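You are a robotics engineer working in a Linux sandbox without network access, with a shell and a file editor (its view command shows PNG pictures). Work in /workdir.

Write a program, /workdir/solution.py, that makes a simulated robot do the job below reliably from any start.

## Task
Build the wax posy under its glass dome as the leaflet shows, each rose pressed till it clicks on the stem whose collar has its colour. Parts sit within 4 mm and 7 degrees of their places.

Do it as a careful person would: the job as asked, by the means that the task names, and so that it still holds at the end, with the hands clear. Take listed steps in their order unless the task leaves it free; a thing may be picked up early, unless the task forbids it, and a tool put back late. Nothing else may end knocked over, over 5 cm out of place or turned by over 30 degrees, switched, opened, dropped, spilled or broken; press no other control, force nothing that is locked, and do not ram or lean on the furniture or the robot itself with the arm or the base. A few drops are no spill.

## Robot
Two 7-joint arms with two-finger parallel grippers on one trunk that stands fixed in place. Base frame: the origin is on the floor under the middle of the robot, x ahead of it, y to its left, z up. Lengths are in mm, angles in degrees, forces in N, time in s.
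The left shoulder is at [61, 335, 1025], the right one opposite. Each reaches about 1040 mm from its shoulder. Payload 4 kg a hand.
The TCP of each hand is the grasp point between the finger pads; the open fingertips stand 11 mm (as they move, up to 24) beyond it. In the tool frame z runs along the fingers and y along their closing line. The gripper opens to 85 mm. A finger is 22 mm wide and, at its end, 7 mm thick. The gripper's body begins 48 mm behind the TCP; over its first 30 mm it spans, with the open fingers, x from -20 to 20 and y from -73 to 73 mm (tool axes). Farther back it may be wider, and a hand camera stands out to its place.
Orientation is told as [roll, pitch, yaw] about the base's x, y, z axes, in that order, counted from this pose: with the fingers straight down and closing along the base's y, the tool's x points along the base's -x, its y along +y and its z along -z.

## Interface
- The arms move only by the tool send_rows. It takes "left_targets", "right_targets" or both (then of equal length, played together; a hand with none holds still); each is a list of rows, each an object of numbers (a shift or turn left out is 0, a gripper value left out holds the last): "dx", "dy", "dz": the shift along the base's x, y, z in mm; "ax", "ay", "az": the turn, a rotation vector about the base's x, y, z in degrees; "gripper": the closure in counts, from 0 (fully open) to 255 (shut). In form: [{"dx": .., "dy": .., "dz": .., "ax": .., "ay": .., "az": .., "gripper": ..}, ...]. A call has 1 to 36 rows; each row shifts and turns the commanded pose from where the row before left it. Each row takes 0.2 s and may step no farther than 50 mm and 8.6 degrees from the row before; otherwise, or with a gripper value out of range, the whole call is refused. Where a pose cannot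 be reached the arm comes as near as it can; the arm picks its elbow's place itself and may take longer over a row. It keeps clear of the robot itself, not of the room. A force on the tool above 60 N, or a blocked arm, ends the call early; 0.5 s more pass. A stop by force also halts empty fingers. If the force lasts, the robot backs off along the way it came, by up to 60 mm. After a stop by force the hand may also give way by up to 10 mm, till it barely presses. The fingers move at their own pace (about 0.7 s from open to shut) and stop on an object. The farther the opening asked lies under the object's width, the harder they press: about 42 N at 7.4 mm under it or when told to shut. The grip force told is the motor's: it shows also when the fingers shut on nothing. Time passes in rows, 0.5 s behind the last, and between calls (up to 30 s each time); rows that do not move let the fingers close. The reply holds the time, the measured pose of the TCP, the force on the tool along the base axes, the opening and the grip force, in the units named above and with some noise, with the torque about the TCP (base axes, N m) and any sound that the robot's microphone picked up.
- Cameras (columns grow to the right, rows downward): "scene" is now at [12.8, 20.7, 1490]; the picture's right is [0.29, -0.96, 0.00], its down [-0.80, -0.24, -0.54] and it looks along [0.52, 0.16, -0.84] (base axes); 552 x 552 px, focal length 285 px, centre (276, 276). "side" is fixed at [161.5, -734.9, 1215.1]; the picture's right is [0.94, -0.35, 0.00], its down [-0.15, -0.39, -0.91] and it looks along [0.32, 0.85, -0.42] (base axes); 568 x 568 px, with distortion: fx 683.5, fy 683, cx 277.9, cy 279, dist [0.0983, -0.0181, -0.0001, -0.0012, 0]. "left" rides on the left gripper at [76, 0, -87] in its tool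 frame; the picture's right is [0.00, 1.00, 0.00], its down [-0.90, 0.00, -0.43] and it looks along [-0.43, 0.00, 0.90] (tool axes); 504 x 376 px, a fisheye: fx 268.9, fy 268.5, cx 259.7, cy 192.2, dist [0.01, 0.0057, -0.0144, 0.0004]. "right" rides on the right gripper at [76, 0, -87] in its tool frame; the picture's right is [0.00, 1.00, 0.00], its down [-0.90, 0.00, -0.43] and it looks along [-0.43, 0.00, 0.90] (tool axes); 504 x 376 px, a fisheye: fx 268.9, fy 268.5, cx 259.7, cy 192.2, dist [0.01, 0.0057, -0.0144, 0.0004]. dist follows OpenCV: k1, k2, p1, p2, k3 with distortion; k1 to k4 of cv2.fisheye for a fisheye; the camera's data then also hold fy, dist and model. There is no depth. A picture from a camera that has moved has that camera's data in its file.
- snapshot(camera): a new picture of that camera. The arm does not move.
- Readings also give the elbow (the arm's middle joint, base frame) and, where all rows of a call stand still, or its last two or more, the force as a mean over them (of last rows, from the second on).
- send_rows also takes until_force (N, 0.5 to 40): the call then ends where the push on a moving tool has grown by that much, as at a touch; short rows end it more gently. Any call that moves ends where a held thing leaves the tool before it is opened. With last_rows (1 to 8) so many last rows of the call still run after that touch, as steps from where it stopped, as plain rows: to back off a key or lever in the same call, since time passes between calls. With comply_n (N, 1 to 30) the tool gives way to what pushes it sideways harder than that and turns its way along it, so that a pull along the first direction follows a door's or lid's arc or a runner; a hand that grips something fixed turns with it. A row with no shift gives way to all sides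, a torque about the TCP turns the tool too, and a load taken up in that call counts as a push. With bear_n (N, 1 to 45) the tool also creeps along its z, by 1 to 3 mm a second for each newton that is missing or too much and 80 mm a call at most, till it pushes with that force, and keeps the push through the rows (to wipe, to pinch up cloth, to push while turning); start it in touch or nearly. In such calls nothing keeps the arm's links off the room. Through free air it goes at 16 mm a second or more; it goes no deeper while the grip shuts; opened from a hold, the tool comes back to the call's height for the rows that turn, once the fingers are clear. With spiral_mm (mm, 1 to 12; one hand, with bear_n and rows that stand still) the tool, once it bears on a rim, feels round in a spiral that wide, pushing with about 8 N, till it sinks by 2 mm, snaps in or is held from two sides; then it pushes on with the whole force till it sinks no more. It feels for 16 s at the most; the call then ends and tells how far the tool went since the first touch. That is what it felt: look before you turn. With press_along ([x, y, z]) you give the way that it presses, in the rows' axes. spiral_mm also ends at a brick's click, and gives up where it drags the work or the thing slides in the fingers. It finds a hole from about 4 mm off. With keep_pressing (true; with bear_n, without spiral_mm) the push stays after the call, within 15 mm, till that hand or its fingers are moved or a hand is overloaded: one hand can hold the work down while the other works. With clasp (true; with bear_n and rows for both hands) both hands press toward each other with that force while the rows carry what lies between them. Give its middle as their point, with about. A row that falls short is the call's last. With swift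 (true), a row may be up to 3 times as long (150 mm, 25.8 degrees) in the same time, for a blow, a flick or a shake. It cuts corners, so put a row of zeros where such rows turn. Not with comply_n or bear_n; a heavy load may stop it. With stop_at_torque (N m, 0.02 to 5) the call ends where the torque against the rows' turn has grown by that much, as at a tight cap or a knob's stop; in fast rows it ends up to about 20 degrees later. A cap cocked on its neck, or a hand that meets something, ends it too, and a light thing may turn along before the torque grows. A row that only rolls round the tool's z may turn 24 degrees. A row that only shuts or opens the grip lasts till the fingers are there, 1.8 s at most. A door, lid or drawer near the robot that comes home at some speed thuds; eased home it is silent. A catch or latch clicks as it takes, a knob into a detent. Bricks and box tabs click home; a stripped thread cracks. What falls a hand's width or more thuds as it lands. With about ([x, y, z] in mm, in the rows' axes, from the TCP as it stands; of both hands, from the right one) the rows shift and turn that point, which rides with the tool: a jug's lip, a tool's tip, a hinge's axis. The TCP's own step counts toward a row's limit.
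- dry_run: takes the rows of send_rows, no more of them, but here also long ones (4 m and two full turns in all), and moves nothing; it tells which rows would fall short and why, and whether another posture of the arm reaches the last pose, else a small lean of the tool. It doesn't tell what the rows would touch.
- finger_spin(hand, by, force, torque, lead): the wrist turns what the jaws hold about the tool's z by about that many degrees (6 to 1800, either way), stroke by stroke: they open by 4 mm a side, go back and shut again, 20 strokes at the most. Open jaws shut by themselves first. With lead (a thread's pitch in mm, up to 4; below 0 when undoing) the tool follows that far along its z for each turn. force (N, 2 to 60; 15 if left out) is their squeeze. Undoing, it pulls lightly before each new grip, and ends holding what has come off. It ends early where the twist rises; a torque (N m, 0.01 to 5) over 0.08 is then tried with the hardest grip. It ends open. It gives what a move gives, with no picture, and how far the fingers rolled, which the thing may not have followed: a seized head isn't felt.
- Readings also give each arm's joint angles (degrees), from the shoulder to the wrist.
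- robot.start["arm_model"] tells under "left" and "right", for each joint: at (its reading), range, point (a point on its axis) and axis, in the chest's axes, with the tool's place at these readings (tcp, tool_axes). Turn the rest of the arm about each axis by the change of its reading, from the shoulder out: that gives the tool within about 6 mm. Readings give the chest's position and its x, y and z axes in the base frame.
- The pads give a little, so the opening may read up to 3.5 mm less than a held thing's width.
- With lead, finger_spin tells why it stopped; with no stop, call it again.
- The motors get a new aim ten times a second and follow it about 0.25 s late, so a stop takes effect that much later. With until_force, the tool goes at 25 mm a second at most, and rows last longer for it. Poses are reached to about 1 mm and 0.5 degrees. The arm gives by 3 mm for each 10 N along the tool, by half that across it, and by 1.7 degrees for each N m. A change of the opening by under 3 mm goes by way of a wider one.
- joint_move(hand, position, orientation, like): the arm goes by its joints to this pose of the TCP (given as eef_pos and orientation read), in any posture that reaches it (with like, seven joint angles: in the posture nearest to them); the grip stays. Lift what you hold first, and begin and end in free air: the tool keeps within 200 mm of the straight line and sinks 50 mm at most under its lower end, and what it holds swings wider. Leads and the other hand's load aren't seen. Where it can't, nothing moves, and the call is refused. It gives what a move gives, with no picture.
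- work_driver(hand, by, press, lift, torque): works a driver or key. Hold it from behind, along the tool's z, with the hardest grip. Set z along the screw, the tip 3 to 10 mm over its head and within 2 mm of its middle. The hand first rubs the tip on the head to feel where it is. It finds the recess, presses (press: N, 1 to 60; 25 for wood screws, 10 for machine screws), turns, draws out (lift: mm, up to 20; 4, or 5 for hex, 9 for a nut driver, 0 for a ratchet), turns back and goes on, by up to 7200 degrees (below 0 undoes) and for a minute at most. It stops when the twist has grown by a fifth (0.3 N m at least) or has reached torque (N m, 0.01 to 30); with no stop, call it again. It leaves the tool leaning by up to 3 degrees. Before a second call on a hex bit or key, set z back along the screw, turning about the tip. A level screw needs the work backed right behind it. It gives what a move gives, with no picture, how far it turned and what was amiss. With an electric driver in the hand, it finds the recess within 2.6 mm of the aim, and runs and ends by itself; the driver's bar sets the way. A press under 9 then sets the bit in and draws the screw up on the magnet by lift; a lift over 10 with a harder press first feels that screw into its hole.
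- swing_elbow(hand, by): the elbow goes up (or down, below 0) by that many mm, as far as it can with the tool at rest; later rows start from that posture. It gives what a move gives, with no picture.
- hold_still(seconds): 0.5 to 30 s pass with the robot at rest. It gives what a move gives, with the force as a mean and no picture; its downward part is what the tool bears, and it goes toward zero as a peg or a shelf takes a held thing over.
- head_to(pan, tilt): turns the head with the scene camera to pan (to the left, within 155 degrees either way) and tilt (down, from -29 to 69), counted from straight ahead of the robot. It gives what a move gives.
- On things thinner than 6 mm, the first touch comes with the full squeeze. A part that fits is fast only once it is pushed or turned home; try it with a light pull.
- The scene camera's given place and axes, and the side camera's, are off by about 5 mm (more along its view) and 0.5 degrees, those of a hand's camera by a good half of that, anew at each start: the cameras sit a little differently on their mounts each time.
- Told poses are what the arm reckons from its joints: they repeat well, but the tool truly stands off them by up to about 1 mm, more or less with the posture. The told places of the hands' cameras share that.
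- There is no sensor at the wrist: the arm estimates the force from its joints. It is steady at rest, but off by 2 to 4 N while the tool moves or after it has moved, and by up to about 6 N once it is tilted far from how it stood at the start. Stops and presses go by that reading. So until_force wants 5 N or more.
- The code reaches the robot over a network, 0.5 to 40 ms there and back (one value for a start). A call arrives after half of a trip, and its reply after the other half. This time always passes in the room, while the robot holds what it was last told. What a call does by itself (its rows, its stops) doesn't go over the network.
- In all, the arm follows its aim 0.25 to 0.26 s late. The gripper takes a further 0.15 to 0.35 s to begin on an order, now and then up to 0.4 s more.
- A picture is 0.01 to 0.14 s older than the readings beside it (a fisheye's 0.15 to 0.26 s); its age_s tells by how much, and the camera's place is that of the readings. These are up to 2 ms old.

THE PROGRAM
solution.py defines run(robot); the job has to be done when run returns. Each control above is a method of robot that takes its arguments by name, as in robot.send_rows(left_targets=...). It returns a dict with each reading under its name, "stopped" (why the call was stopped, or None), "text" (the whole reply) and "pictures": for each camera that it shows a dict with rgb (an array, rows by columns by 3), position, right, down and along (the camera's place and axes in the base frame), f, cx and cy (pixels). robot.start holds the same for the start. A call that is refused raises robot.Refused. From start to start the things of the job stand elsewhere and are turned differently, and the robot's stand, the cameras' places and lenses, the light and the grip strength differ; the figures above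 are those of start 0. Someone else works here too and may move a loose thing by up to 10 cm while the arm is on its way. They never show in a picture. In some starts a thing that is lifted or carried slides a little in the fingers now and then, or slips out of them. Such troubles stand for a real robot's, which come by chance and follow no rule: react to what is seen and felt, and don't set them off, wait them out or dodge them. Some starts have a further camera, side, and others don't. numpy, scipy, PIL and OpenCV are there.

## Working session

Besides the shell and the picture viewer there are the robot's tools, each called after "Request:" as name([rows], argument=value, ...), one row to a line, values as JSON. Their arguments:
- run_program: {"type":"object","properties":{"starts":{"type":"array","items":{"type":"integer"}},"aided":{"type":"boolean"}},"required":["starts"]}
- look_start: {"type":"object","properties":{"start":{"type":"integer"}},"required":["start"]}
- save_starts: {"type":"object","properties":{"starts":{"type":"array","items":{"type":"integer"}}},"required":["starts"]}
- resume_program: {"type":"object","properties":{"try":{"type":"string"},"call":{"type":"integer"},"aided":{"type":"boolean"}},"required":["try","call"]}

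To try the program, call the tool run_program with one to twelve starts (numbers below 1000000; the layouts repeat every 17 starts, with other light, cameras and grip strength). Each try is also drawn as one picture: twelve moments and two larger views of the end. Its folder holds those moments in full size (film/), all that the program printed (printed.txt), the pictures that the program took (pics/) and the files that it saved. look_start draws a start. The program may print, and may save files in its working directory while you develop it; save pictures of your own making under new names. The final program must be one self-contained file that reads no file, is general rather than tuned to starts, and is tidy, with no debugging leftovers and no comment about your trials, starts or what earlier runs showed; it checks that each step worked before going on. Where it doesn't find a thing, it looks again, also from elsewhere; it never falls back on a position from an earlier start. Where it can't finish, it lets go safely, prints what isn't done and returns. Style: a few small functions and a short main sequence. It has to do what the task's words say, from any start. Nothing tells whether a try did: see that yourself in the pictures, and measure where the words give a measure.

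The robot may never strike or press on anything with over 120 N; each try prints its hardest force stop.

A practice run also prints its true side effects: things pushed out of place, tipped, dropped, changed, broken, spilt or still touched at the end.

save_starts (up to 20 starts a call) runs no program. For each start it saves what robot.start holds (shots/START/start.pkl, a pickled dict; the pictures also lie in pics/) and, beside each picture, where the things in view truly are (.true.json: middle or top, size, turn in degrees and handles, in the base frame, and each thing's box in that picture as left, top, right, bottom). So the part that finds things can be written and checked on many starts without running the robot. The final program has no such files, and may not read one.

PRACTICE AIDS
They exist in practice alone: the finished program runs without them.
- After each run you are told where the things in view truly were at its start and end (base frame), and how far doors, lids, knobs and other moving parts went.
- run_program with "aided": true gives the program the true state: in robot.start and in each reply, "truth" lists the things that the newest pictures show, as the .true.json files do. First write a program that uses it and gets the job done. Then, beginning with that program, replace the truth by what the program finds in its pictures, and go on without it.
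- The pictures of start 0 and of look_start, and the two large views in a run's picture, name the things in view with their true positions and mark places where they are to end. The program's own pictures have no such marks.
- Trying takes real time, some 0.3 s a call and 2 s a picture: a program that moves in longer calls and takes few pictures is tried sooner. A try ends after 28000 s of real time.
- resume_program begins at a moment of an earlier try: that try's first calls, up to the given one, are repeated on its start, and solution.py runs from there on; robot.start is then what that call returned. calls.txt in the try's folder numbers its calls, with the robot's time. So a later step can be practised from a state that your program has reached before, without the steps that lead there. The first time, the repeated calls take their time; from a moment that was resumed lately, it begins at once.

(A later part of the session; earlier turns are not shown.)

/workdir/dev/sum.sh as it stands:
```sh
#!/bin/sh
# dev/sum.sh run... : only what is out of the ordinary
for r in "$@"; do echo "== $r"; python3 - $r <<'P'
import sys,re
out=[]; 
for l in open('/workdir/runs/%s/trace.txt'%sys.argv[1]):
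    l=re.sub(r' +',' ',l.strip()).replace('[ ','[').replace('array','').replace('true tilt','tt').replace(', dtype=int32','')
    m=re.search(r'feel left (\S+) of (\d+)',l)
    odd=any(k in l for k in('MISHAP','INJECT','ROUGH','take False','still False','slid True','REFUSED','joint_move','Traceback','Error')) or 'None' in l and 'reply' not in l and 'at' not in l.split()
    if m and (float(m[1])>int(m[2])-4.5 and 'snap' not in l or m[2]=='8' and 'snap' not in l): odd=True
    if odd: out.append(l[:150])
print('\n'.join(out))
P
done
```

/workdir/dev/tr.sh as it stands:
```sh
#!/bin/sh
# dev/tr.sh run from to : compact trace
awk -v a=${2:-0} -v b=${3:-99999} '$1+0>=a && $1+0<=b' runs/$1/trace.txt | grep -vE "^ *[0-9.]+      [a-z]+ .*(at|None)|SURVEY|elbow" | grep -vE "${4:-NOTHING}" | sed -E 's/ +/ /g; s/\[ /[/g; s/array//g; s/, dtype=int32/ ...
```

Request:
run_program(starts=[19,21,23,24,25,26,30,33,41,45,49,71], aided=true)

```text
start 19: the program ran to its end; ended at 893 s after 789 calls; force stops 0; side effects: none; picture: runs/025_start19/film.png
truly, at the start (base frame, mm): green stem holder middle [419.0, 199.0, 756.0], turned -180.0 degrees; short stem middle [560.0, -85.0, 771.0], turned -90.0 degrees; medium stem middle [560.0, -165.0, 777.0], turned -90.0 degrees; long stem middle [560.0, -125.0, 784.0], turned -90.0 degrees; tall stem middle [560.0, -205.0, 798.0], turned -90.0 degrees; wax leaf middle [611.0, -275.0, 743.0], turned -132.0 degrees; wax leaf middle [643.0, -228.0, 743.0], turned 21.0 degrees; wax leaf middle [431.0, 93.0, 743.0], turned -15.0 degrees; glass dome middle [570.0, 217.0, 831.0], turned 164.0 degrees; yellow wax rose middle [454.0, -274.0, 757.0], turned 13.0 degrees; red wax rose middle [459.0, -190.0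, 767.0], turned 50.0 degrees; pink wax rose middle [418.0, -34.0, 757.0], turned -164.0 degrees; white wax rose middle [377.0, -159.0, 757.0], turned 8.0 degrees; rose rest middle [459.0, -172.0, 749.0], turned -98.0 degrees; walnut base middle [550.0, 50.0, 753.0], turned -90.0 degrees; stem rest middle [560.0, -145.0, 752.0], turned -90.0 degrees
truly, at the end (base frame, mm): green stem holder middle [550.0, 50.0, 774.0], turned 149.0 degrees; short stem middle [536.0, 25.0, 785.0], turned -136.0 degrees; medium stem middle [536.0, 75.0, 791.0], turned -150.0 degrees; long stem middle [578.0, 50.0, 798.0], turned 60.0 degrees; tall stem middle [550.0, 50.0, 812.0], turned -32.0 degrees; wax leaf middle [570.0, 15.0, 787.0], turned -151.0 degrees; wax leaf middle [511.0, 50.0, 787.0], turned 89.0 degrees; wax leaf middle [571.0, 84.0, 787.0], turned -31.0 degrees; glass dome middle [549.0, 51.0, 849.0], turned 164.0 degrees; yellow wax rose middle [536.0, 25.0, 815.0], turned -152.0 degrees; red wax rose middle [536.0, 75.0, 828.0], turned -130.0 degrees; pink wax rose middle [576.0, 50.0, 841.0], turned -133.0 degrees; white wax rose middle [550.0, 50.0, 870.0], turned 83.0 degrees; red collar middle [430.0, 570.0, 747.0], turned -76.0 degrees; black centring cap middle [525.0, 545.0, 748.0], turned -99.0 degrees; brass wick pin middle [620.0, 567.0, 807.0], turned -90.0 degrees
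Looking round again, as the leaf is no longer held.
The posy stands under its dome.
t=893

start 21: the program ran to its end; ended at 1120 s after 956 calls; force stops 0; side effects: none; picture: runs/025_start21/film.png
truly, at the start (base frame, mm): green stem holder middle [372.0, 193.0, 756.0], turned -99.0 degrees; short stem middle [464.0, -64.0, 771.0], turned -97.0 degrees; medium stem middle [454.0, -144.0, 777.0], turned -97.0 degrees; long stem middle [459.0, -104.0, 784.0], turned -97.0 degrees; tall stem middle [449.0, -183.0, 798.0], turned -97.0 degrees; wax leaf middle [485.0, -257.0, 743.0], turned 74.0 degrees; wax leaf middle [648.0, -268.0, 743.0], turned -118.0 degrees; wax leaf middle [392.0, -213.0, 743.0], turned 7.0 degrees; glass dome middle [455.0, 348.0, 831.0], turned -127.0 degrees; yellow wax rose middle [298.0, -244.0, 757.0], turned 100.0 degrees; red wax rose middle [332.0, -27.0, 757.0], turned 130.0 degrees; pink wax rose middle [333.0, -171.0, 767.0], turned 85.0 degrees; white wax rose middle [317.0, 47.0, 757.0], turned -129.0 degrees; leaflet middle [639.0, 2.0, 888.0], turned -91.0 degrees; leaf rest middle [525.0, -135.0, 751.0], turned -90.0 degrees; walnut base middle [450.0, 50.0, 753.0], turned -90.0 degrees
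truly, at the end (base frame, mm): green stem holder middle [449.0, 50.0, 774.0], turned 150.0 degrees; short stem middle [435.0, 24.0, 785.0], turned -113.0 degrees; medium stem middle [434.0, 74.0, 792.0], turned 113.0 degrees; long stem middle [477.0, 50.0, 798.0], turned -112.0 degrees; tall stem middle [449.0, 51.0, 812.0], turned -97.0 degrees; wax leaf middle [470.0, 15.0, 787.0], turned -150.0 degrees; wax leaf middle [469.0, 84.0, 787.0], turned -30.0 degrees; wax leaf middle [410.0, 50.0, 787.0], turned 90.0 degrees; glass dome middle [450.0, 51.0, 849.0], turned -127.0 degrees; yellow wax rose middle [434.0, 23.0, 815.0], turned 10.0 degrees; red wax rose middle [432.0, 73.0, 828.0], turned -79.0 degrees; pink wax rose middle [474.0, 50.0, 841.0], turned -20.0 degrees; white wax rose middle [449.0, 52.0, 870.0], turned -142.0 degrees; brass wick pin middle [520.0, 567.0, 807.0], turned -90.0 degrees; black centring cap middle [425.0, 545.0, 748.0], turned -99.0 degrees; red collar middle [330.0, 570.0, 747.0], turned -76.0 degrees
Looking round again, as the white rose is no longer held.
The posy stands under its dome.
t=1120

start 23: the program ran to its end; ended at 915 s after 810 calls; force stops 0; side effects: none; picture: runs/025_start23/film.png
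truly, at the start (base frame, mm): green stem holder middle [329.0, 317.0, 756.0], turned 56.0 degrees; short stem middle [456.0, -70.0, 771.0], turned -95.0 degrees; medium stem middle [449.0, -149.0, 777.0], turned -95.0 degrees; long stem middle [452.0, -110.0, 784.0], turned -95.0 degrees; tall stem middle [446.0, -189.0, 798.0], turned -95.0 degrees; wax leaf middle [533.0, -234.0, 743.0], turned 120.0 degrees; wax leaf middle [431.0, -257.0, 743.0], turned -145.0 degrees; wax leaf middle [509.0, -109.0, 748.0], turned 95.0 degrees; glass dome middle [478.0, 236.0, 831.0], turned -96.0 degrees; yellow wax rose middle [342.0, -272.0, 757.0], turned -20.0 degrees; red wax rose middle [330.0, 154.0, 757.0], turned 149.0 degrees; pink wax rose middle [488.0, -264.0, 757.0], turned -105.0 degrees; white wax rose middle [329.0, 53.0, 757.0], turned 146.0 degrees; leaflet middle [630.0, 59.0, 888.0], turned -90.0 degrees; walnut base middle [450.0, 50.0, 753.0], turned -90.0 degrees; stem rest middle [451.0, -130.0, 752.0], turned -95.0 degrees
truly, at the end (base frame, mm): green stem holder middle [450.0, 50.0, 774.0], turned 31.0 degrees; short stem middle [436.0, 25.0, 785.0], turned -50.0 degrees; medium stem middle [435.0, 75.0, 791.0], turned 116.0 degrees; long stem middle [479.0, 51.0, 798.0], turned -108.0 degrees; tall stem middle [451.0, 50.0, 812.0], turned -94.0 degrees; wax leaf middle [410.0, 50.0, 787.0], turned 91.0 degrees; wax leaf middle [470.0, 16.0, 787.0], turned -149.0 degrees; wax leaf middle [469.0, 85.0, 787.0], turned -29.0 degrees; glass dome middle [450.0, 51.0, 849.0], turned -96.0 degrees; yellow wax rose middle [436.0, 25.0, 815.0], turned -79.0 degrees; red wax rose middle [435.0, 75.0, 828.0], turned -46.0 degrees; pink wax rose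 middle [479.0, 51.0, 841.0], turned -30.0 degrees; white wax rose middle [452.0, 50.0, 870.0], turned 160.0 degrees; brass wick pin middle [520.0, 567.0, 807.0], turned -90.0 degrees; black centring cap middle [425.0, 545.0, 748.0], turned -99.0 degrees; red collar middle [330.0, 570.0, 747.0], turned -76.0 degrees
The posy stands under its dome.
t=915

start 24: the program ran to its end; ended at 1296 s after 1146 calls; force stops 0; side effects: none; picture: runs/025_start24/film.png
truly, at the start (base frame, mm): green stem holder middle [343.0, 327.0, 756.0], turned 86.0 degrees; short stem middle [449.0, -34.0, 771.0], turned -90.0 degrees; medium stem middle [449.0, -114.0, 777.0], turned -90.0 degrees; long stem middle [449.0, -74.0, 784.0], turned -90.0 degrees; tall stem middle [449.0, -154.0, 798.0], turned -90.0 degrees; wax leaf middle [289.0, 96.0, 743.0], turned 116.0 degrees; wax leaf middle [514.0, -75.0, 755.0], turned 12.0 degrees; wax leaf middle [591.0, -215.0, 743.0], turned 114.0 degrees; glass dome middle [494.0, 271.0, 831.0], turned -96.0 degrees; yellow wax rose middle [270.0, -1.0, 757.0], turned -105.0 degrees; red wax rose middle [338.0, 21.0, 757.0], turned -9.0 degrees; pink wax rose middle [429.0, -220.0, 757.0], turned 0.0 degrees; white wax rose middle [312.0, -196.0, 757.0], turned -42.0 degrees; leaflet middle [634.0, 70.0, 888.0], turned -90.0 degrees; walnut base middle [450.0, 100.0, 753.0], turned -90.0 degrees; stem rest middle [449.0, -94.0, 752.0], turned -90.0 degrees
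truly, at the end (base frame, mm): green stem holder middle [449.0, 100.0, 774.0], turned 31.0 degrees; short stem middle [436.0, 75.0, 785.0], turned -104.0 degrees; medium stem middle [435.0, 125.0, 791.0], turned 146.0 degrees; long stem middle [478.0, 100.0, 798.0], turned -106.0 degrees; tall stem middle [449.0, 101.0, 812.0], turned -89.0 degrees; wax leaf middle [409.0, 99.0, 787.0], turned 91.0 degrees; wax leaf middle [469.0, 134.0, 787.0], turned -29.0 degrees; wax leaf middle [469.0, 66.0, 787.0], turned -149.0 degrees; glass dome middle [451.0, 101.0, 849.0], turned -99.0 degrees; yellow wax rose middle [437.0, 76.0, 815.0], turned -178.0 degrees; red wax rose middle [435.0, 124.0, 828.0], turned 156.0 degrees; pink wax rose middle [478.0, 100.0, 841.0], turned 74.0 degrees; white wax rose middle [449.0, 101.0, 870.0], turned 48.0 degrees; brass wick pin middle [520.0, 617.0, 807.0], turned -90.0 degrees; black centring cap middle [425.0, 595.0, 748.0], turned -99.0 degrees; red collar middle [330.0, 620.0, 747.0], turned -76.0 degrees
Looking round again, as the leaf is no longer held.
Looking round again, as the left arm was stopped: stopped in row 7 (left hand): the held thing left the tool; the commanded pose is now the measured one.
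The posy stands under its dome.
t=1296

start 25: the program ran to its end; ended at 1102 s after 964 calls; force stops 0; side effects: none; picture: runs/025_start25/film.png
truly, at the start (base frame, mm): green stem holder middle [361.0, 39.0, 756.0], turned -2.0 degrees; short stem middle [512.0, -86.0, 771.0], turned -88.0 degrees; medium stem middle [516.0, -166.0, 777.0], turned -88.0 degrees; long stem middle [514.0, -126.0, 784.0], turned -88.0 degrees; tall stem middle [517.0, -206.0, 798.0], turned -88.0 degrees; wax leaf middle [436.0, -56.0, 743.0], turned 92.0 degrees; wax leaf middle [450.0, -256.0, 743.0], turned 53.0 degrees; wax leaf middle [618.0, -95.0, 752.0], turned 35.0 degrees; glass dome middle [504.0, 286.0, 831.0], turned -94.0 degrees; yellow wax rose middle [409.0, -252.0, 757.0], turned 108.0 degrees; red wax rose middle [325.0, -203.0, 757.0], turned 9.0 degrees; pink wax rose middle [539.0, -274.0, 757.0], turned -163.0 degrees; white wax rose middle [337.0, -109.0, 757.0], turned 139.0 degrees; walnut base middle [500.0, 50.0, 753.0], turned -90.0 degrees; leaflet middle [686.0, 35.0, 888.0], turned -90.0 degrees; rose rest middle [400.0, -140.0, 749.0], turned -90.0 degrees
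truly, at the end (base frame, mm): green stem holder middle [499.0, 50.0, 774.0], turned -89.0 degrees; short stem middle [484.0, 24.0, 785.0], turned -133.0 degrees; medium stem middle [484.0, 75.0, 791.0], turned 111.0 degrees; long stem middle [527.0, 52.0, 798.0], turned -91.0 degrees; tall stem middle [499.0, 51.0, 812.0], turned -84.0 degrees; wax leaf middle [519.0, 16.0, 787.0], turned -149.0 degrees; wax leaf middle [459.0, 50.0, 787.0], turned 91.0 degrees; wax leaf middle [518.0, 85.0, 787.0], turned -29.0 degrees; glass dome middle [500.0, 51.0, 849.0], turned -94.0 degrees; yellow wax rose middle [483.0, 23.0, 815.0], turned -41.0 degrees; red wax rose middle [484.0, 75.0, 828.0], turned 144.0 degrees; pink wax rose middle [526.0, 54.0, 841.0], turned -109.0 degrees; white wax rose middle [499.0, 51.0, 870.0], turned -131.0 degrees; red collar middle [380.0, 570.0, 747.0], turned -76.0 degrees; brass wick pin middle [570.0, 567.0, 807.0], turned -90.0 degrees; black centring cap middle [475.0, 545.0, 748.0], turned -99.0 degrees
Looking round again, as the pink rose is no longer held.
The posy stands under its dome.
t=1102

start 26: the program ran to its end; ended at 2601 s after 2369 calls; force stops 0; side effects: none; picture: runs/025_start26/film.png
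truly, at the start (base frame, mm): green stem holder middle [400.0, 187.0, 756.0], turned 69.0 degrees; short stem middle [562.0, -76.0, 771.0], turned -88.0 degrees; medium stem middle [565.0, -156.0, 777.0], turned -88.0 degrees; long stem middle [563.0, -116.0, 784.0], turned -88.0 degrees; tall stem middle [566.0, -196.0, 798.0], turned -88.0 degrees; wax leaf middle [657.0, -46.0, 743.0], turned -65.0 degrees; wax leaf middle [651.0, -100.0, 748.0], turned -28.0 degrees; wax leaf middle [623.0, -219.0, 747.0], turned 17.0 degrees; glass dome middle [558.0, 248.0, 831.0], turned 105.0 degrees; yellow wax rose middle [551.0, -274.0, 757.0], turned 39.0 degrees; red wax rose middle [454.0, -241.0, 757.0], turned 2.0 degrees; pink wax rose middle [390.0, -43.0, 757.0], turned 89.0 degrees; white wax rose middle [490.0, -67.0, 754.0], turned 39.0 degrees; rose rest middle [450.0, -140.0, 749.0], turned -90.0 degrees; walnut base middle [550.0, 50.0, 753.0], turned -90.0 degrees; stem rest middle [564.0, -136.0, 752.0], turned -88.0 degrees
truly, at the end (base frame, mm): green stem holder middle [550.0, 50.0, 774.0], turned 30.0 degrees; short stem middle [535.0, 26.0, 785.0], turned -101.0 degrees; medium stem middle [536.0, 75.0, 791.0], turned 109.0 degrees; long stem middle [579.0, 49.0, 798.0], turned -103.0 degrees; tall stem middle [549.0, 51.0, 813.0], turned -98.0 degrees; wax leaf middle [571.0, 85.0, 787.0], turned -30.0 degrees; wax leaf middle [511.0, 50.0, 787.0], turned 90.0 degrees; wax leaf middle [571.0, 16.0, 787.0], turned -150.0 degrees; glass dome middle [558.0, 248.0, 831.0], turned 105.0 degrees; yellow wax rose middle [534.0, 26.0, 815.0], turned -126.0 degrees; red wax rose middle [536.0, 75.0, 828.0], turned -177.0 degrees; pink wax rose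 middle [560.0, 33.0, 807.0], turned -54.0 degrees; white wax rose middle [490.0, -67.0, 754.0], turned 39.0 degrees; walnut base middle [550.0, 50.0, 753.0], turned -90.0 degrees; leaflet middle [738.0, 18.0, 888.0], turned -89.0 degrees; stem rest middle [562.0, -137.0, 752.0], turned -88.0 degrees
Looking round again, as the right arm was stopped: stopped in row 6 (right hand): the held thing left the tool; the commanded pose is now the measured one.
Looking round again, as the white stem is no longer held.
Looking round again, as the pink rose is no longer held.
Looking round again, as the pink rose is not found.
Looking round again, as the pink rose is not found.
Looking round again, as the pink rose is not found.
Looking round again, as the pink rose is not found.
Looking round again, as the pink rose is not found.
ABORTED
t=2601

start 30: the program ran to its end; ended at 816 s after 737 calls; force stops 0; side effects: none; picture: runs/025_start30/film.png
truly, at the start (base frame, mm): green stem holder middle [297.0, 162.0, 756.0], turned 55.0 degrees; short stem middle [461.0, -126.0, 771.0], turned -95.0 degrees; medium stem middle [455.0, -206.0, 777.0], turned -95.0 degrees; long stem middle [458.0, -166.0, 784.0], turned -95.0 degrees; tall stem middle [452.0, -246.0, 798.0], turned -95.0 degrees; wax leaf middle [417.0, -323.0, 743.0], turned -87.0 degrees; wax leaf middle [302.0, 69.0, 743.0], turned 68.0 degrees; wax leaf middle [515.0, -127.0, 748.0], turned 86.0 degrees; glass dome middle [459.0, 285.0, 831.0], turned -99.0 degrees; yellow wax rose middle [275.0, -206.0, 757.0], turned -18.0 degrees; red wax rose middle [341.0, -297.0, 757.0], turned 114.0 degrees; pink wax rose middle [305.0, -111.0, 757.0], turned -88.0 degrees; white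 wax rose middle [313.0, -35.0, 757.0], turned 49.0 degrees; leaf rest middle [531.0, -194.0, 751.0], turned -89.0 degrees; stem rest middle [457.0, -186.0, 752.0], turned -95.0 degrees; leaflet middle [635.0, -22.0, 888.0], turned -92.0 degrees
truly, at the end (base frame, mm): green stem holder middle [450.0, 0.0, 774.0], turned 30.0 degrees; short stem middle [436.0, -25.0, 785.0], turned -95.0 degrees; medium stem middle [436.0, 24.0, 792.0], turned 115.0 degrees; long stem middle [479.0, 0.0, 798.0], turned -110.0 degrees; tall stem middle [451.0, 0.0, 812.0], turned -95.0 degrees; wax leaf middle [471.0, -34.0, 787.0], turned -150.0 degrees; wax leaf middle [411.0, 0.0, 787.0], turned 90.0 degrees; wax leaf middle [470.0, 35.0, 787.0], turned -30.0 degrees; glass dome middle [450.0, 2.0, 849.0], turned -99.0 degrees; yellow wax rose middle [436.0, -25.0, 815.0], turned -107.0 degrees; red wax rose middle [437.0, 23.0, 828.0], turned -96.0 degrees; pink wax rose middle [479.0, 1.0, 841.0], turned 153.0 degrees; white wax rose middle [451.0, 0.0, 870.0], turned 34.0 degrees; brass wick pin middle [520.0, 517.0, 807.0], turned -90.0 degrees; black centring cap middle [425.0, 495.0, 748.0], turned -99.0 degrees; red collar middle [330.0, 520.0, 747.0], turned -76.0 degrees
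The posy stands under its dome.
t=816

start 33: the program ran to its end; ended at 1392 s after 1269 calls; force stops 0; side effects: none; picture: runs/025_start33/film.png
truly, at the start (base frame, mm): green stem holder middle [360.0, 304.0, 756.0], turned -5.0 degrees; short stem middle [516.0, -100.0, 771.0], turned -89.0 degrees; medium stem middle [518.0, -180.0, 777.0], turned -89.0 degrees; long stem middle [517.0, -140.0, 784.0], turned -89.0 degrees; tall stem middle [519.0, -220.0, 798.0], turned -89.0 degrees; wax leaf middle [514.0, 203.0, 743.0], turned 111.0 degrees; wax leaf middle [485.0, -257.0, 743.0], turned -5.0 degrees; wax leaf middle [440.0, -277.0, 743.0], turned -156.0 degrees; glass dome middle [520.0, 343.0, 831.0], turned -167.0 degrees; yellow wax rose middle [358.0, -28.0, 757.0], turned 172.0 degrees; red wax rose middle [364.0, -249.0, 757.0], turned -132.0 degrees; pink wax rose middle [328.0, -89.0, 755.0], turned 22.0 degrees; white wax rose middle [361.0, 91.0, 757.0], turned -171.0 degrees; stem rest middle [517.0, -160.0, 752.0], turned -89.0 degrees; leaf rest middle [575.0, -135.0, 751.0], turned -90.0 degrees; rose rest middle [400.0, -140.0, 749.0], turned -90.0 degrees
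truly, at the end (base frame, mm): green stem holder middle [499.0, 50.0, 774.0], turned 30.0 degrees; short stem middle [485.0, 25.0, 785.0], turned 107.0 degrees; medium stem middle [485.0, 75.0, 791.0], turned 120.0 degrees; long stem middle [529.0, 50.0, 798.0], turned -104.0 degrees; tall stem middle [500.0, 50.0, 812.0], turned -89.0 degrees; wax leaf middle [460.0, 50.0, 787.0], turned 90.0 degrees; wax leaf middle [519.0, 84.0, 787.0], turned -30.0 degrees; wax leaf middle [519.0, 15.0, 787.0], turned -150.0 degrees; glass dome middle [499.0, 51.0, 849.0], turned -167.0 degrees; yellow wax rose middle [485.0, 24.0, 815.0], turned 112.0 degrees; red wax rose middle [485.0, 75.0, 828.0], turned 18.0 degrees; pink wax rose middle [529.0, 50.0, 841.0], turned 61.0 degrees; white wax rose middle [500.0, 50.0, 870.0], turned -171.0 degrees; red collar middle [380.0, 570.0, 747.0], turned -76.0 degrees; brass wick pin middle [570.0, 567.0, 807.0], turned -90.0 degrees; black centring cap middle [475.0, 545.0, 748.0], turned -99.0 degrees
Looking round again, as the yellow stem is no longer held.
Looking round again, as the pink rose is no longer held.
The posy stands under its dome.
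t=1392

start 41: the program ran to its end; ended at 1975 s after 1685 calls; force stops 0; side effects: none; picture: runs/025_start41/film.png
truly, at the start (base frame, mm): green stem holder middle [344.0, 327.0, 756.0], turned 86.0 degrees; short stem middle [449.0, -35.0, 771.0], turned -90.0 degrees; medium stem middle [449.0, -115.0, 777.0], turned -90.0 degrees; long stem middle [449.0, -75.0, 784.0], turned -90.0 degrees; tall stem middle [449.0, -155.0, 798.0], turned -90.0 degrees; wax leaf middle [289.0, 95.0, 743.0], turned 116.0 degrees; wax leaf middle [514.0, -75.0, 755.0], turned 12.0 degrees; wax leaf middle [590.0, -215.0, 743.0], turned 114.0 degrees; glass dome middle [494.0, 271.0, 831.0], turned -96.0 degrees; yellow wax rose middle [270.0, -1.0, 757.0], turned -105.0 degrees; red wax rose middle [338.0, 21.0, 757.0], turned -10.0 degrees; pink wax rose middle [429.0, -220.0, 757.0], turned 0.0 degrees; white wax rose middle [312.0, -196.0, 757.0], turned -42.0 degrees; leaflet middle [634.0, 70.0, 888.0], turned -90.0 degrees; walnut base middle [450.0, 100.0, 753.0], turned -90.0 degrees; stem rest middle [449.0, -95.0, 752.0], turned -90.0 degrees
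truly, at the end (base frame, mm): green stem holder middle [449.0, 100.0, 774.0], turned 30.0 degrees; short stem middle [435.0, 75.0, 785.0], turned -104.0 degrees; medium stem middle [434.0, 125.0, 792.0], turned 120.0 degrees; long stem middle [479.0, 100.0, 798.0], turned -106.0 degrees; tall stem middle [450.0, 101.0, 813.0], turned -89.0 degrees; wax leaf middle [409.0, 99.0, 787.0], turned 90.0 degrees; wax leaf middle [469.0, 134.0, 787.0], turned -30.0 degrees; wax leaf middle [469.0, 66.0, 787.0], turned -150.0 degrees; glass dome middle [494.0, 271.0, 831.0], turned -96.0 degrees; yellow wax rose middle [436.0, 76.0, 815.0], turned -179.0 degrees; red wax rose middle [431.0, 124.0, 828.0], turned 156.0 degrees; pink wax rose middle [479.0, 100.0, 841.0], turned 75.0 degrees; white wax rose middle [523.0, 195.0, 757.0], turned -144.0 degrees; walnut base middle [450.0, 100.0, 753.0], turned -90.0 degrees; stem rest middle [449.0, -96.0, 752.0], turned -90.0 degrees; rose rest middle [350.0, -90.0, 749.0], turned -90.0 degrees
Looking round again, as the white rose is no longer held.
Looking round again, as there is no way to take the white rose.
Looking round again, as there is no way to take the white rose.
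Looking round again, as there is no way to take the white rose.
Looking round again, as there is no way to take the white rose.
Looking round again, as there is no way to take the white rose.
Looking round again, as there is no way to take the white rose.
Looking round again, as there is no way to take the white rose.
Looking round again, as there is no way to take the white rose.
ABORTED
t=1975

start 45: the program ran to its end; ended at 732 s after 678 calls; force stops 0; side effects: none; picture: runs/025_start45/film.png
truly, at the start (base frame, mm): green stem holder middle [427.0, 130.0, 756.0], turned -89.0 degrees; short stem middle [539.0, -176.0, 771.0], turned -84.0 degrees; medium stem middle [548.0, -255.0, 777.0], turned -84.0 degrees; long stem middle [544.0, -216.0, 784.0], turned -84.0 degrees; tall stem middle [553.0, -295.0, 798.0], turned -84.0 degrees; wax leaf middle [416.0, -66.0, 743.0], turned 124.0 degrees; wax leaf middle [440.0, -371.0, 743.0], turned -136.0 degrees; wax leaf middle [508.0, -367.0, 743.0], turned -105.0 degrees; glass dome middle [598.0, 110.0, 831.0], turned 89.0 degrees; yellow wax rose middle [396.0, 38.0, 757.0], turned -102.0 degrees; red wax rose middle [395.0, -111.0, 757.0], turned 159.0 degrees; pink wax rose middle [455.0, -251.0, 767.0], turned -76.0 degrees; white wax rose middle [472.0, -174.0, 757.0], turned -48.0 degrees; rose rest middle [429.0, -242.0, 749.0], turned -88.0 degrees; stem rest middle [546.0, -235.0, 752.0], turned -84.0 degrees; leaf rest middle [625.0, -235.0, 751.0], turned -90.0 degrees
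truly, at the end (base frame, mm): green stem holder middle [551.0, -49.0, 774.0], turned -90.0 degrees; short stem middle [536.0, -75.0, 785.0], turned -53.0 degrees; medium stem middle [536.0, -25.0, 791.0], turned 112.0 degrees; long stem middle [580.0, -49.0, 798.0], turned -98.0 degrees; tall stem middle [550.0, -49.0, 812.0], turned -83.0 degrees; wax leaf middle [511.0, -50.0, 787.0], turned 90.0 degrees; wax leaf middle [571.0, -84.0, 787.0], turned -150.0 degrees; wax leaf middle [571.0, -15.0, 787.0], turned -30.0 degrees; glass dome middle [550.0, -51.0, 849.0], turned 29.0 degrees; yellow wax rose middle [536.0, -75.0, 815.0], turned -145.0 degrees; red wax rose middle [536.0, -25.0, 828.0], turned -36.0 degrees; pink wax rose middle [580.0, -49.0, 841.0], turned -1.0 degrees; white wax rose middle [549.0, -48.0, 870.0], turned -3.0 degrees; red collar middle [430.0, 470.0, 747.0], turned -76.0 degrees; mould foot middle [550.0, 590.0, 754.0], turned -90.0 degrees; black centring cap middle [525.0, 445.0, 748.0], turned -99.0 degrees
The posy stands under its dome.
t=732

start 49: the program ran to its end; ended at 1066 s after 941 calls; force stops 0; side effects: none; picture: runs/025_start49/film.png
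truly, at the start (base frame, mm): green stem holder middle [322.0, 308.0, 756.0], turned -82.0 degrees; short stem middle [410.0, -35.0, 771.0], turned -90.0 degrees; medium stem middle [410.0, -115.0, 777.0], turned -90.0 degrees; long stem middle [410.0, -75.0, 784.0], turned -90.0 degrees; tall stem middle [410.0, -155.0, 798.0], turned -90.0 degrees; wax leaf middle [339.0, 228.0, 743.0], turned -69.0 degrees; wax leaf middle [334.0, -229.0, 743.0], turned -86.0 degrees; wax leaf middle [469.0, -184.0, 743.0], turned 51.0 degrees; glass dome middle [480.0, 405.0, 831.0], turned -30.0 degrees; yellow wax rose middle [258.0, 181.0, 757.0], turned 107.0 degrees; red wax rose middle [246.0, 38.0, 757.0], turned 12.0 degrees; pink wax rose middle [243.0, -206.0, 757.0], turned 120.0 degrees; white wax rose middle [296.0, -139.0, 767.0], turned 11.0 degrees; leaflet middle [573.0, 79.0, 888.0], turned -90.0 degrees; walnut base middle [400.0, 100.0, 753.0], turned -90.0 degrees; stem rest middle [410.0, -95.0, 752.0], turned -90.0 degrees
truly, at the end (base frame, mm): green stem holder middle [399.0, 101.0, 774.0], turned -88.0 degrees; short stem middle [386.0, 75.0, 785.0], turned 152.0 degrees; medium stem middle [384.0, 125.0, 791.0], turned 137.0 degrees; long stem middle [430.0, 101.0, 798.0], turned -104.0 degrees; tall stem middle [399.0, 101.0, 812.0], turned -88.0 degrees; wax leaf middle [418.0, 136.0, 787.0], turned -28.0 degrees; wax leaf middle [420.0, 67.0, 787.0], turned -148.0 degrees; wax leaf middle [359.0, 99.0, 787.0], turned 92.0 degrees; glass dome middle [401.0, 101.0, 849.0], turned -30.0 degrees; yellow wax rose middle [386.0, 75.0, 815.0], turned 41.0 degrees; red wax rose middle [384.0, 125.0, 828.0], turned 176.0 degrees; pink wax rose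 middle [432.0, 101.0, 841.0], turned 31.0 degrees; white wax rose middle [399.0, 101.0, 870.0], turned -34.0 degrees; brass wick pin middle [470.0, 617.0, 807.0], turned -90.0 degrees; black centring cap middle [375.0, 595.0, 748.0], turned -99.0 degrees; pin block middle [470.0, 615.0, 753.0], turned -90.0 degrees
Looking round again, as the leaf is no longer held.
Looking round again, as the yellow rose is no longer held.
The posy stands under its dome.
t=1066

start 71: the program ran to its end; ended at 797 s after 722 calls; force stops 0; side effects: none; picture: runs/025_start71/film.png
truly, at the start (base frame, mm): green stem holder middle [446.0, 239.0, 756.0], turned 47.0 degrees; short stem middle [614.0, -61.0, 771.0], turned -90.0 degrees; medium stem middle [614.0, -141.0, 777.0], turned -90.0 degrees; long stem middle [614.0, -101.0, 784.0], turned -90.0 degrees; tall stem middle [615.0, -181.0, 798.0], turned -90.0 degrees; wax leaf middle [470.0, 35.0, 743.0], turned 117.0 degrees; wax leaf middle [478.0, 141.0, 743.0], turned -11.0 degrees; wax leaf middle [809.0, -286.0, 740.0], turned -174.0 degrees; glass dome middle [629.0, 332.0, 831.0], turned -141.0 degrees; yellow wax rose middle [464.0, -110.0, 767.0], turned 133.0 degrees; red wax rose middle [535.0, -249.0, 757.0], turned -126.0 degrees; pink wax rose middle [601.0, -262.0, 757.0], turned 174.0 degrees; white wax rose middle [679.0, -256.0, 757.0], turned -69.0 degrees; rose rest middle [518.0, -132.0, 749.0], turned -92.0 degrees; stem rest middle [614.0, -121.0, 752.0], turned -90.0 degrees; leaf rest middle [675.0, -135.0, 751.0], turned -90.0 degrees
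truly, at the end (base frame, mm): green stem holder middle [600.0, 50.0, 774.0], turned 32.0 degrees; short stem middle [586.0, 25.0, 785.0], turned -49.0 degrees; medium stem middle [584.0, 74.0, 791.0], turned 78.0 degrees; long stem middle [629.0, 51.0, 798.0], turned -117.0 degrees; tall stem middle [600.0, 51.0, 812.0], turned -102.0 degrees; wax leaf middle [621.0, 16.0, 787.0], turned -148.0 degrees; wax leaf middle [618.0, 85.0, 787.0], turned -28.0 degrees; wax leaf middle [560.0, 48.0, 787.0], turned 93.0 degrees; glass dome middle [601.0, 51.0, 849.0], turned 157.0 degrees; yellow wax rose middle [586.0, 25.0, 815.0], turned 89.0 degrees; red wax rose middle [584.0, 74.0, 828.0], turned 99.0 degrees; pink wax rose middle [629.0, 51.0, 841.0], turned -140.0 degrees; white wax rose middle [600.0, 52.0, 870.0], turned -24.0 degrees; red collar middle [480.0, 570.0, 747.0], turned -76.0 degrees; black centring cap middle [575.0, 545.0, 748.0], turned -99.0 degrees; brass wick pin middle [670.0, 567.0, 807.0], turned -90.0 degrees
The posy stands under its dome.
t=797
```

```bash
cd /workdir; python3 dev/drops.py 025; python3 dev/t34.py 025; sh dev/sum.sh 025_start26 025_start41 | cut -c1-170
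```

```text
== 025_start19 end 885 done 13
  165 nat leaf -> [([-110, 59, 3], 73)] :  lld llR lld llR lld ysd rsd psd wsd yrd rrd prd wrd ddd
== 025_start21 end 1112 done 13
  942 nat white rose -> [([1, 2, 131], 1)] :  wrd ddd
== 025_start23 end 907 done 13

== 025_start24 end 1288 done 13
  559 nat leaf -> [([-37, 95, 8], 115)] :  llR llR! llR! llR lld ysd rsd psd wsd yrd rrd prd wrd ddd
 1189 nat dome -> [([20, 171, 91], 0)] :  ddd
== 025_start25 end 1093 done 13
  899 nat pink rose -> [] :  prd wrd ddd
== 025_start26 end 2596 done 11
  694 nat red stem -> [([-12, 25, 172], 1)] :  rsd psd wsd
  861 nat white stem -> [] :  yrd rrd prd
 1050 nat pink rose -> [([10, -17, 67], 168)] :  <the pink rose is not found i> <the pink rose is not found i> <the pink rose is not found i> <the pink rose is not found i> <the pink rose is not found i>
== 025_start30 end 809 done 13

== 025_start33 end 1385 done 13
  420 nat yellow stem -> [([-13, -52, 28], 117)] :  ysR ysR ysR ysR ysR ysR ysR ysR ysd rsd psd wsd yrd rrd prd
 1214 nat pink rose -> [([-95, -79, 14], 57)] :  prd wrd ddd
== 025_start41 end 1975 done 12
  896 nat white rose -> [([73, 95, 17], 180)] :  wrR! <there is no way to take the > wrR! <there is no way to take the > <there is no way to take the > <there is no way to take the > <there is no way to take the > <there is no way
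== 025_start45 end 725 done 13

== 025_start49 end 1059 done 13
  283 nat leaf -> [([-96, -81, 3], 73)] :  lld llR lld ysd rsd psd wsd yrd
  693 nat yellow rose -> [([-159, 85, 14], 56)] :  yrR yrd rrd prd wrd ddd
== 025_start71 end 789 done 13

yellow 12 share [0.52 0.57 0.6 ] presence [0.77 0.78 0.8  0.82] tilt [1. 2. 2.] err [1.  1.2 1.3]
red 12 share [0.31 0.35 0.42] presence [0.63 0.64 0.65 0.65] tilt [1. 2. 2.] err [0.6 1.  1.3]
pink 11 share [0.55 0.6  0.81] presence [0.7  0.71 0.72 0.73] tilt [1. 2. 3.] err [0.7 1.  1.3]
white 10 share [0.44 0.49 0.57] presence [0.72 0.74 0.74 0.75] tilt [1. 1. 1.] err [0.4 0.9 0.9]
== 025_start26
191.1 PLAN 2 leaf right ROUGH cost 1.5 [621.3 -212. 774.3 -75. 0. 0. ] open 36 lean 60 cpu 26.2
335.7 PLAN 4 leaf left ROUGH cost 8.0 [653.5 -45.3 768.1 15. 7.8 -29. ] open 36 lean 103 cpu 12.9
474.7 PLAN 6 leaf left ROUGH cost 20.6 [659.5 -91.3 768.6 15. 3.9 -14.5] open 38 lean 97 cpu 10.8
535.5 PLAN 7 leaf left ROUGH cost 2.7 [430.7 87.7 766.6 120. 0. 0. ] open 36 lean 75 cpu 7.0
693.9 MISHAP the right arm was stopped: stopped in row 6 (right hand): the held thing left the tool; the commanded pose is now the measured one send<s
858.5 INJECT carry white stem [550.1 44.8 1016.6 -270.7 19.7 0.3]
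861.0 MISHAP the white stem is no longer held send<send<grip (([550.1, 45.3, 1016.4, -270.7, 20. , 0.3]), ([30, 36, 3, 63, -20, 71, -113]))
1047.2 INJECT carry pink rose [555.5 42.6 921.3 -33.5 -11. -16.6]
1049.8 MISHAP the pink rose is no longer held send<send<grip (([555.6, 42.7, 921.4, -33.5, -10.9, -16.7]), ([36, 47, -22, 64, 38, 72, 82]))
1137.4 INSPECT pink rose score 0.99 None cpu 0
1223.9 INSPECT pink rose score 0.99 None cpu 0
1318.5 INSPECT pink rose score 0.99 None cpu 0
1318.5 pink rose 0.99 None
1318.5 MISHAP the pink rose is not found install_one<install<<module> (([525. , -22.5, 876.4, 0. , 0. , -0.2]), ([14, 47, -38, 76, 30, 66, 125]))
1410.3 INSPECT pink rose score 0.99 None cpu 0
1498.9 INSPECT pink rose score 0.99 None cpu 0
1590.4 INSPECT pink rose score 0.99 None cpu 0
1590.4 pink rose 0.99 None
1590.4 MISHAP the pink rose is not found install_one<install<<module> (([525.9, -22.7, 876.1, 0.3, 0.1, -0.1]), ([24, 43, -16, 76, 12, 62, 137]))
1678.8 INSPECT pink rose score 0.99 None cpu 0
1765.7 INSPECT pink rose score 0.99 None cpu 0
1855.6 INSPECT pink rose score 0.99 None cpu 0
1855.6 pink rose 0.99 None
1855.6 MISHAP the pink rose is not found install_one<install<<module> (([525.8, -22.2, 876.7, -0.2, -0.5, -0.3]), ([19, 45, -26, 75, 20, 63, 131]))
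1943.1 INSPECT pink rose score 0.99 None cpu 0
2030.2 INSPECT pink rose score 0.99 None cpu 0
2122.2 INSPECT pink rose score 0.99 None cpu 0
2122.2 pink rose 0.99 None
2122.2 MISHAP the pink rose is not found install_one<install<<module> (([525.8, -22.6, 876.3, -0.2, -0.1, -0.3]), ([15, 47, -34, 75, 27, 65, 126]))
2211.8 INSPECT pink rose score 0.99 None cpu 0
2301.0 INSPECT pink rose score 0.99 None cpu 0
2391.3 INSPECT pink rose score 0.99 None cpu 0
2391.3 pink rose 0.99 None
2391.3 MISHAP the pink rose is not found install_one<install<<module> (([525.5, -22.5, 875.4, 0.1, 0.2, -0.1]), ([11, 49, -42, 75, 33, 67, 122]))
2483.5 INSPECT pink rose score 0.99 None cpu 0
2574.2 INSPECT pink rose score 0.99 None cpu 0
== 025_start41
304.6 PLAN 3 leaf right ROUGH cost 3.6 [583.5 -219.3 767. -165. 0. 0. ] open 36 lean 72 cpu 19.4
419.2 PLAN 5 leaf right ROUGH cost 12.0 [507.2 -70.6 773.3 -31.6 17.9 6.7] open 40 lean 100 cpu 12.8
459.5 feel left 15.3 of 11 xy [0. -0.2] steps [2.7 2.5 2.4 1.4 0.5] Fz [1 3 8]
501.2 PLAN 6 leaf right ROUGH cost 3.0 [315.6 183.2 768.3 -60. 0. 0. ] open 36 lean 73 cpu 6.9
893.5 INJECT carry white rose [447.5 105. 950.2 -30.1 -9.8 -16.9]
896.2 MISHAP the white rose is no longer held send<send<grip (([447.5, 105.1, 950.3, -30.1, -9.8, -16.9]), ([62, 40, 7, 68, 15, 70, 88]))
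1004.6 PLAN 16 white rose left ROUGH cost 24.7 [513.5 188.9 784.3 105. 29. 7.8] open 48 lean 99 cpu 7.6
1022.8 still False score 0.30/0.61 moved [0. 0. 0.] at [512.9 192.3 764.7] tilt 95 ERR [-10.1 -2.7 7.7] tt 180 yaw -144.0
1022.8 take False opening 48.3 F [0.1, 0.9, -1.6]
1061.9 MISHAP there is no way to take the white rose choose<install_one<install (([417.2, 39.9, 875.7, -0.1, 0.1, -0.1]), ([19, 35, -30, 97, 21, 53, 1
1184.1 PLAN 18 white rose left ROUGH cost 37.0 [515.6 189.4 784.3 105. 29. 7.8] open 43 lean 94 cpu 7.8
1203.7 still False score 0.32/0.61 moved [0. 0. 0.] at [515.1 192.7 763.4] tilt 90 ERR [-7.9 -2.3 6.4] tt 180 yaw -144.0
1203.7 take False opening 43.5 F [0.0, 0.6, 0.6]
1240.8 MISHAP there is no way to take the white rose choose<install_one<install (([417.3, 40.5, 876.2, 0. , 0. , 0.1]), ([22, 33, -25, 97, 17, 52, 125
1348.5 MISHAP there is no way to take the white rose choose<install_one<install (([418.4, 40.6, 876.4, 0.1, 0. , 0. ]), ([24, 33, -22, 97, 15, 52, 127
1452.5 INSPECT white rose score 0.64 None cpu 2
1552.8 MISHAP there is no way to take the white rose choose<install_one<install (([417.4, 39.9, 876.9, -0.2, 0.1, 0.1]), ([28, 32, -15, 97, 10, 51, 13
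1653.8 MISHAP there is no way to take the white rose choose<install_one<install (([417.1, 40.3, 876.3, -0.2, -0.3, -0.5]), ([30, 31, -12, 98, 8, 50, 1
1752.8 MISHAP there is no way to take the white rose choose<install_one<install (([418. , 41.1, 876.4, 0. , 0. , 0. ]), ([31, 31, -10, 98, 6, 51, 135]
1873.2 MISHAP there is no way to take the white rose choose<install_one<install (([418. , 40.3, 876.1, 0. , 0.1, -0.2]), ([34, 31, -6, 98, 4, 50, 136]
1975.4 MISHAP there is no way to take the white rose choose<install_one<install (([417.6, 41.1, 876. , -0. , -0.3, -0.2]), ([35, 31, -4, 98, 2, 50, 13
```

```bash
cd /workdir; grep -c INJECT runs/025*/trace.txt; W=190 dev/tr.sh 025_start41 890 1210 | cut -c1-190; cat dev/t10.py | head -40; cat dev/t33.py
```

```text
runs/025_start19/trace.txt:1
runs/025_start21/trace.txt:1
runs/025_start23/trace.txt:0
runs/025_start24/trace.txt:1
runs/025_start25/trace.txt:1
runs/025_start26/trace.txt:2
runs/025_start30/trace.txt:0
runs/025_start33/trace.txt:2
runs/025_start41/trace.txt:1
runs/025_start45/trace.txt:0
runs/025_start49/trace.txt:2
runs/025_start71/trace.txt:0
 893.5 INJECT carry white rose [447.5 105. 950.2 -30.1 -9.8 -16.9]
 894.9 reply {'heard': 'thud'}
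 896.2 MISHAP the white rose is no longer held send<send<grip (([447.5, 105.1, 950.3, -30.1, -9.8, -16.9]), ([62, 40, 7, 68, 15, 70, 88]))
 995.3 look 114 picture<look_from<inspect [417.3 169.5 876.5 -0.1 0.2 -0. ] j [-3 29 -38 110 24 48 132]
1000.3 look 115 picture<look_from<inspect [357.6 105.2 876.3 0.4 0.2 0. ] j [8 27 -38 113 23 46 118]
1004.6 look 116 picture<look_from<inspect [417.6 40.1 875.9 -0.1 -0.3 -0.1] j [15 36 -36 97 25 54 118]
1004.6 INSPECT white rose score 0.61 at [512.9 192.3 764.7] tilt 95 ERR [-10.1 -2.7 7.7] tt 180 yaw -144.0 cpu 3
1004.6 PLAN 16 white rose left ROUGH cost 24.7 [513.5 188.9 784.3 105. 29. 7.8] open 48 lean 99 cpu 7.6
1022.8 look 117 picture<take [512.9 188.8 855.1 105. 29.2 7.7] j [30 48 0 76 20 78 36]
1022.8 still False score 0.30/0.61 moved [0. 0. 0.] at [512.9 192.3 764.7] tilt 95 ERR [-10.1 -2.7 7.7] tt 180 yaw -144.0
1022.8 take False opening 48.3 F [0.1, 0.9, -1.6]
1030.1 look 118 picture<look_from<inspect [476.6 256.2 914.7 14.6 -0.1 0.1] j [-10 27 -29 101 15 55 140]
1034.5 look 119 picture<look_from<inspect [417.2 191.4 869.9 2.7 0.1 0.1] j [-1 27 -30 112 19 45 137]
1039.5 look 120 picture<look_from<inspect [477.3 127. 884.7 0.4 0.1 -0.3] j [6 34 -30 96 21 54 135]
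1052.7 look 121 picture<look_from<inspect [417.8 169.7 876.7 0.4 -0.5 0.1] j [0 27 -32 110 19 47 136]
1056.9 look 122 picture<look_from<inspect [357.5 104.7 876.5 -0.1 0. 0.2] j [13 26 -32 113 18 45 124]
1061.9 look 123 picture<look_from<inspect [417.2 39.9 875.7 -0.1 0.1 -0.1] j [19 35 -30 97 21 53 122]
1061.9 INSPECT white rose score 0.73 at [522.5 194. 756.5] tilt 180 ERR [-0.5 -1. -0.5] tt 180 yaw -144.0 cpu 12
1061.9 MISHAP there is no way to take the white rose choose (([417.2, 39.9, 875.7, -0.1, 0.1, -0.1]), ([19, 35, -30, 97, 21, 53, 122]))
1148.8 look 134 picture<look_from<inspect [538.6 -60.7 863. -0.1 0.1 -0.1] j [36 42 12 80 -9 58 157]
1152.8 look 135 picture<look_from<inspect [497.7 -125.5 863.9 -0.1 0.1 -0.1] j [32 34 11 94 -8 51 162]
1157.0 look 136 picture<look_from<inspect [556.8 -191.2 863.3 -8.8 -0. -0.1] j [22 38 11 87 -8 54 162]
1175.6 look 137 picture<look_from<inspect [417.3 170.7 875.8 0.2 0.1 0.2] j [2 27 -28 110 17 46 138]
1179.8 look 138 picture<look_from<inspect [358.3 105.6 875.6 0.3 -0.2 -0.1] j [14 25 -29 114 17 44 125]
1184.1 look 139 picture<look_from<inspect [416.9 40.1 876.7 -0.2 -0. -0.6] j [20 34 -28 98 20 52 123]
1184.1 INSPECT white rose score 0.61 at [515.1 192.7 763.4] tilt 90 ERR [-7.9 -2.3 6.4] tt 180 yaw -144.0 cpu 10
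1184.1 PLAN 18 white rose left ROUGH cost 37.0 [515.6 189.4 784.3 105. 29. 7.8] open 43 lean 94 cpu 7.8
1203.7 look 140 picture<take [515.3 189.8 854.6 104.9 28.8 7.5] j [34 48 7 76 16 76 40]
1203.7 still False score 0.32/0.61 moved [0. 0. 0.] at [515.1 192.7 763.4] tilt 90 ERR [-7.9 -2.3 6.4] tt 180 yaw -144.0
1203.7 take False opening 43.5 F [0.0, 0.6, 0.6]
# offline: plans for every part of every surveyed layout (perception from the stored survey)
exec(open('/workdir/dev/t4.py').read().split("if __name__")[0])
class FR:
    Refused=Exception
    start={k:v for s,g in (('left',1),('right',-1)) for k,v in {s+'_orientation':[0,0,90*g],s+'_eef_pos':[390,510*g,1000],s+'_opening':85,s+'_joint angles':[0]*6+[120],s+'_elbow':[0,0,1400]}.items()}
def world_of(a):
    f='/tmp/w%s.pkl'%a; W=World(FR())
    if not os.path.exists(f):
        V=load(SURVEYS[int(a)]); tr=truths(V); V=[v for v in V if v.tag=='survey']
        for A in {v.arm for v in V}: calibrate(A,[v for v in V if v.arm is A])
        W.base.pose=pose(p=np.array([t for t in tr if t['name']=='walnut base'][0]['centre'])-13*UP); W.table=Table(V,W.base.pose)
        for p in W.parts[1:]: find(W,p,V,p.rests)
        W.table.add_strangers(W.parts)
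        for p in W.parts[1:]:
            if p.pose is not None:
                e=min(np.linalg.norm(centre(p,p.pose)-t['centre']) for t in tr if t['name']==NAMES[p.name])
                if e>6: print(a,'OFF',p.name,round(e))
        pickle.dump((W.table.__dict__,[p.pose for p in W.parts]),open(f,'wb'))
    d,P=pickle.load(open(f,'rb')); W.table=Table.__new__(Table); W.table.__dict__=d
    for p,T in zip(W.parts,P): p.pose=T
    return W
if __name__=='__main__':
  for a in sys.argv[1:]:
    W=world_of(a); out=[]; t0=time.time()
    for parts in W.steps:
        while not all(p.done for p in parts):
            loose=[p for p in parts if not p.done]
            if any(p.pose is None for p in loose): out.append('MISSING '+loose[0].name); p=loose[0]; p.pose=p.seats()[0]; p.done=True; continue
            for direct in (True,False):
                r=next(merge(*(plans(W,p,direct) for p in loose),key=lambda w:w[0].cost),None)
                if r: break
            if not r: out.append('NOWAY %s %s'%(loose[0].name,loose[0].pose[:3,3].round())); p=loose[0]; p.pose=p.seats()[0]; p.done=True; continue
            plan,way=r; p=plan.part; W.busy=plan.arm; hold=inverse(plan.hand)@p.pose
            out.append('%s%s:%s%.0f/%.0f z%.0f'%(''.join(w[0] for w in p.name.split()),'' if direct else '*ROUGH',plan.arm.side[0],plan.cost,angle(-plan.hand[:3,2],p.pose[:3,2]),way[-3][2,3]))
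            p.pose=way[-1]@hold; p.done=direct
            if not direct and p.name=='leaf': p.pose=p.resting(73,heading(p.pose[:3,2])-90,apply(p.pose,p.mark),740)
            plan.arm.pose=moved(way[-1],40*UP); plan.arm.joints=[0]*7
            if len(out)>25: break
    print(a,'%.0fs'%(time.time()-t0),' '.join(out),flush=True)
exec(open('/workdir/dev/fuzz.py').read().split("def stages")[0]); exec('def first_plan'+open('/workdir/dev/fuzz.py').read().split("def first_plan")[1].split("def case")[0])
import gzip
def scene(run,t,k):
    L=log(run); I=[i for i,l in enumerate(L) if l['t']>t and 'inspect' in l['tag']][:3]
    n=max([1]+[int(m[2]) for m in (re.match(r'\s*([\d.]+) PLAN (\d+)',l) for l in open('/workdir/runs/%s/trace.txt'%run)) if m and float(m[1])<t])
    W=dumped('%s/choose%d.pkl'%(run,n)); l=L[I[0]]
    for p,T,d in zip(W.parts,l['poses'],l['done']): p.pose=T; p.done=d
    V=[view(run,i) for i in I]
    for v in V:
        for q in W.parts[1:5]:
            if q.done: v.discount(apply(q.pose,q.corners),q is W.holder)
    p=W.parts[k]; tr=min((x for i in I for x in L[i]['truth'] if x['name']==NAMES[p.name]),key=lambda x:apart(np.array(x['centre']),W.base.pose[:3,3]))
    return W,p,V,tr
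HARD=(('022_start22',1070,8),('022_start29',1130,6),('022_start32',1990,10),('022_start32',1240,8),('022_start32',700,6),('024_start66',640,5),('024_start55',850,10),('024_start55',1170,10),('024_start51',910,10),('023_start48',600,9),('023_start48',890,9))
if __name__=='__main__':
    pic=[]
    for run,t,k in HARD:
        try: W,p,V,tr=scene(run,t,k)
        except Exception as e: print(run,t,repr(e)); continue
        p.forget(); t0=time.time(); find(W,p,V,all_rests(W,p),np.array(tr['centre']),70)
        print(run,p.name,'truth',tr['centre'],tr['tilt'],tr['yaw'],'found',None if p.pose is None else (apply(p.pose,(0,0,p.corners[:,2].max()/2)),round(angle(p.pose[:3,2],UP)),round(heading(p.pose[:3,2])),round(p.score,2)),'%.0fs'%(time.time()-t0))
        pic+=[text(draw(v,[(p.shape,p.pose)] if p.pose is not None else [],half=75,S=2,centre=np.array(tr['centre']),edges=False),run) for v in V[1:2]]
    save(pic,4)
```

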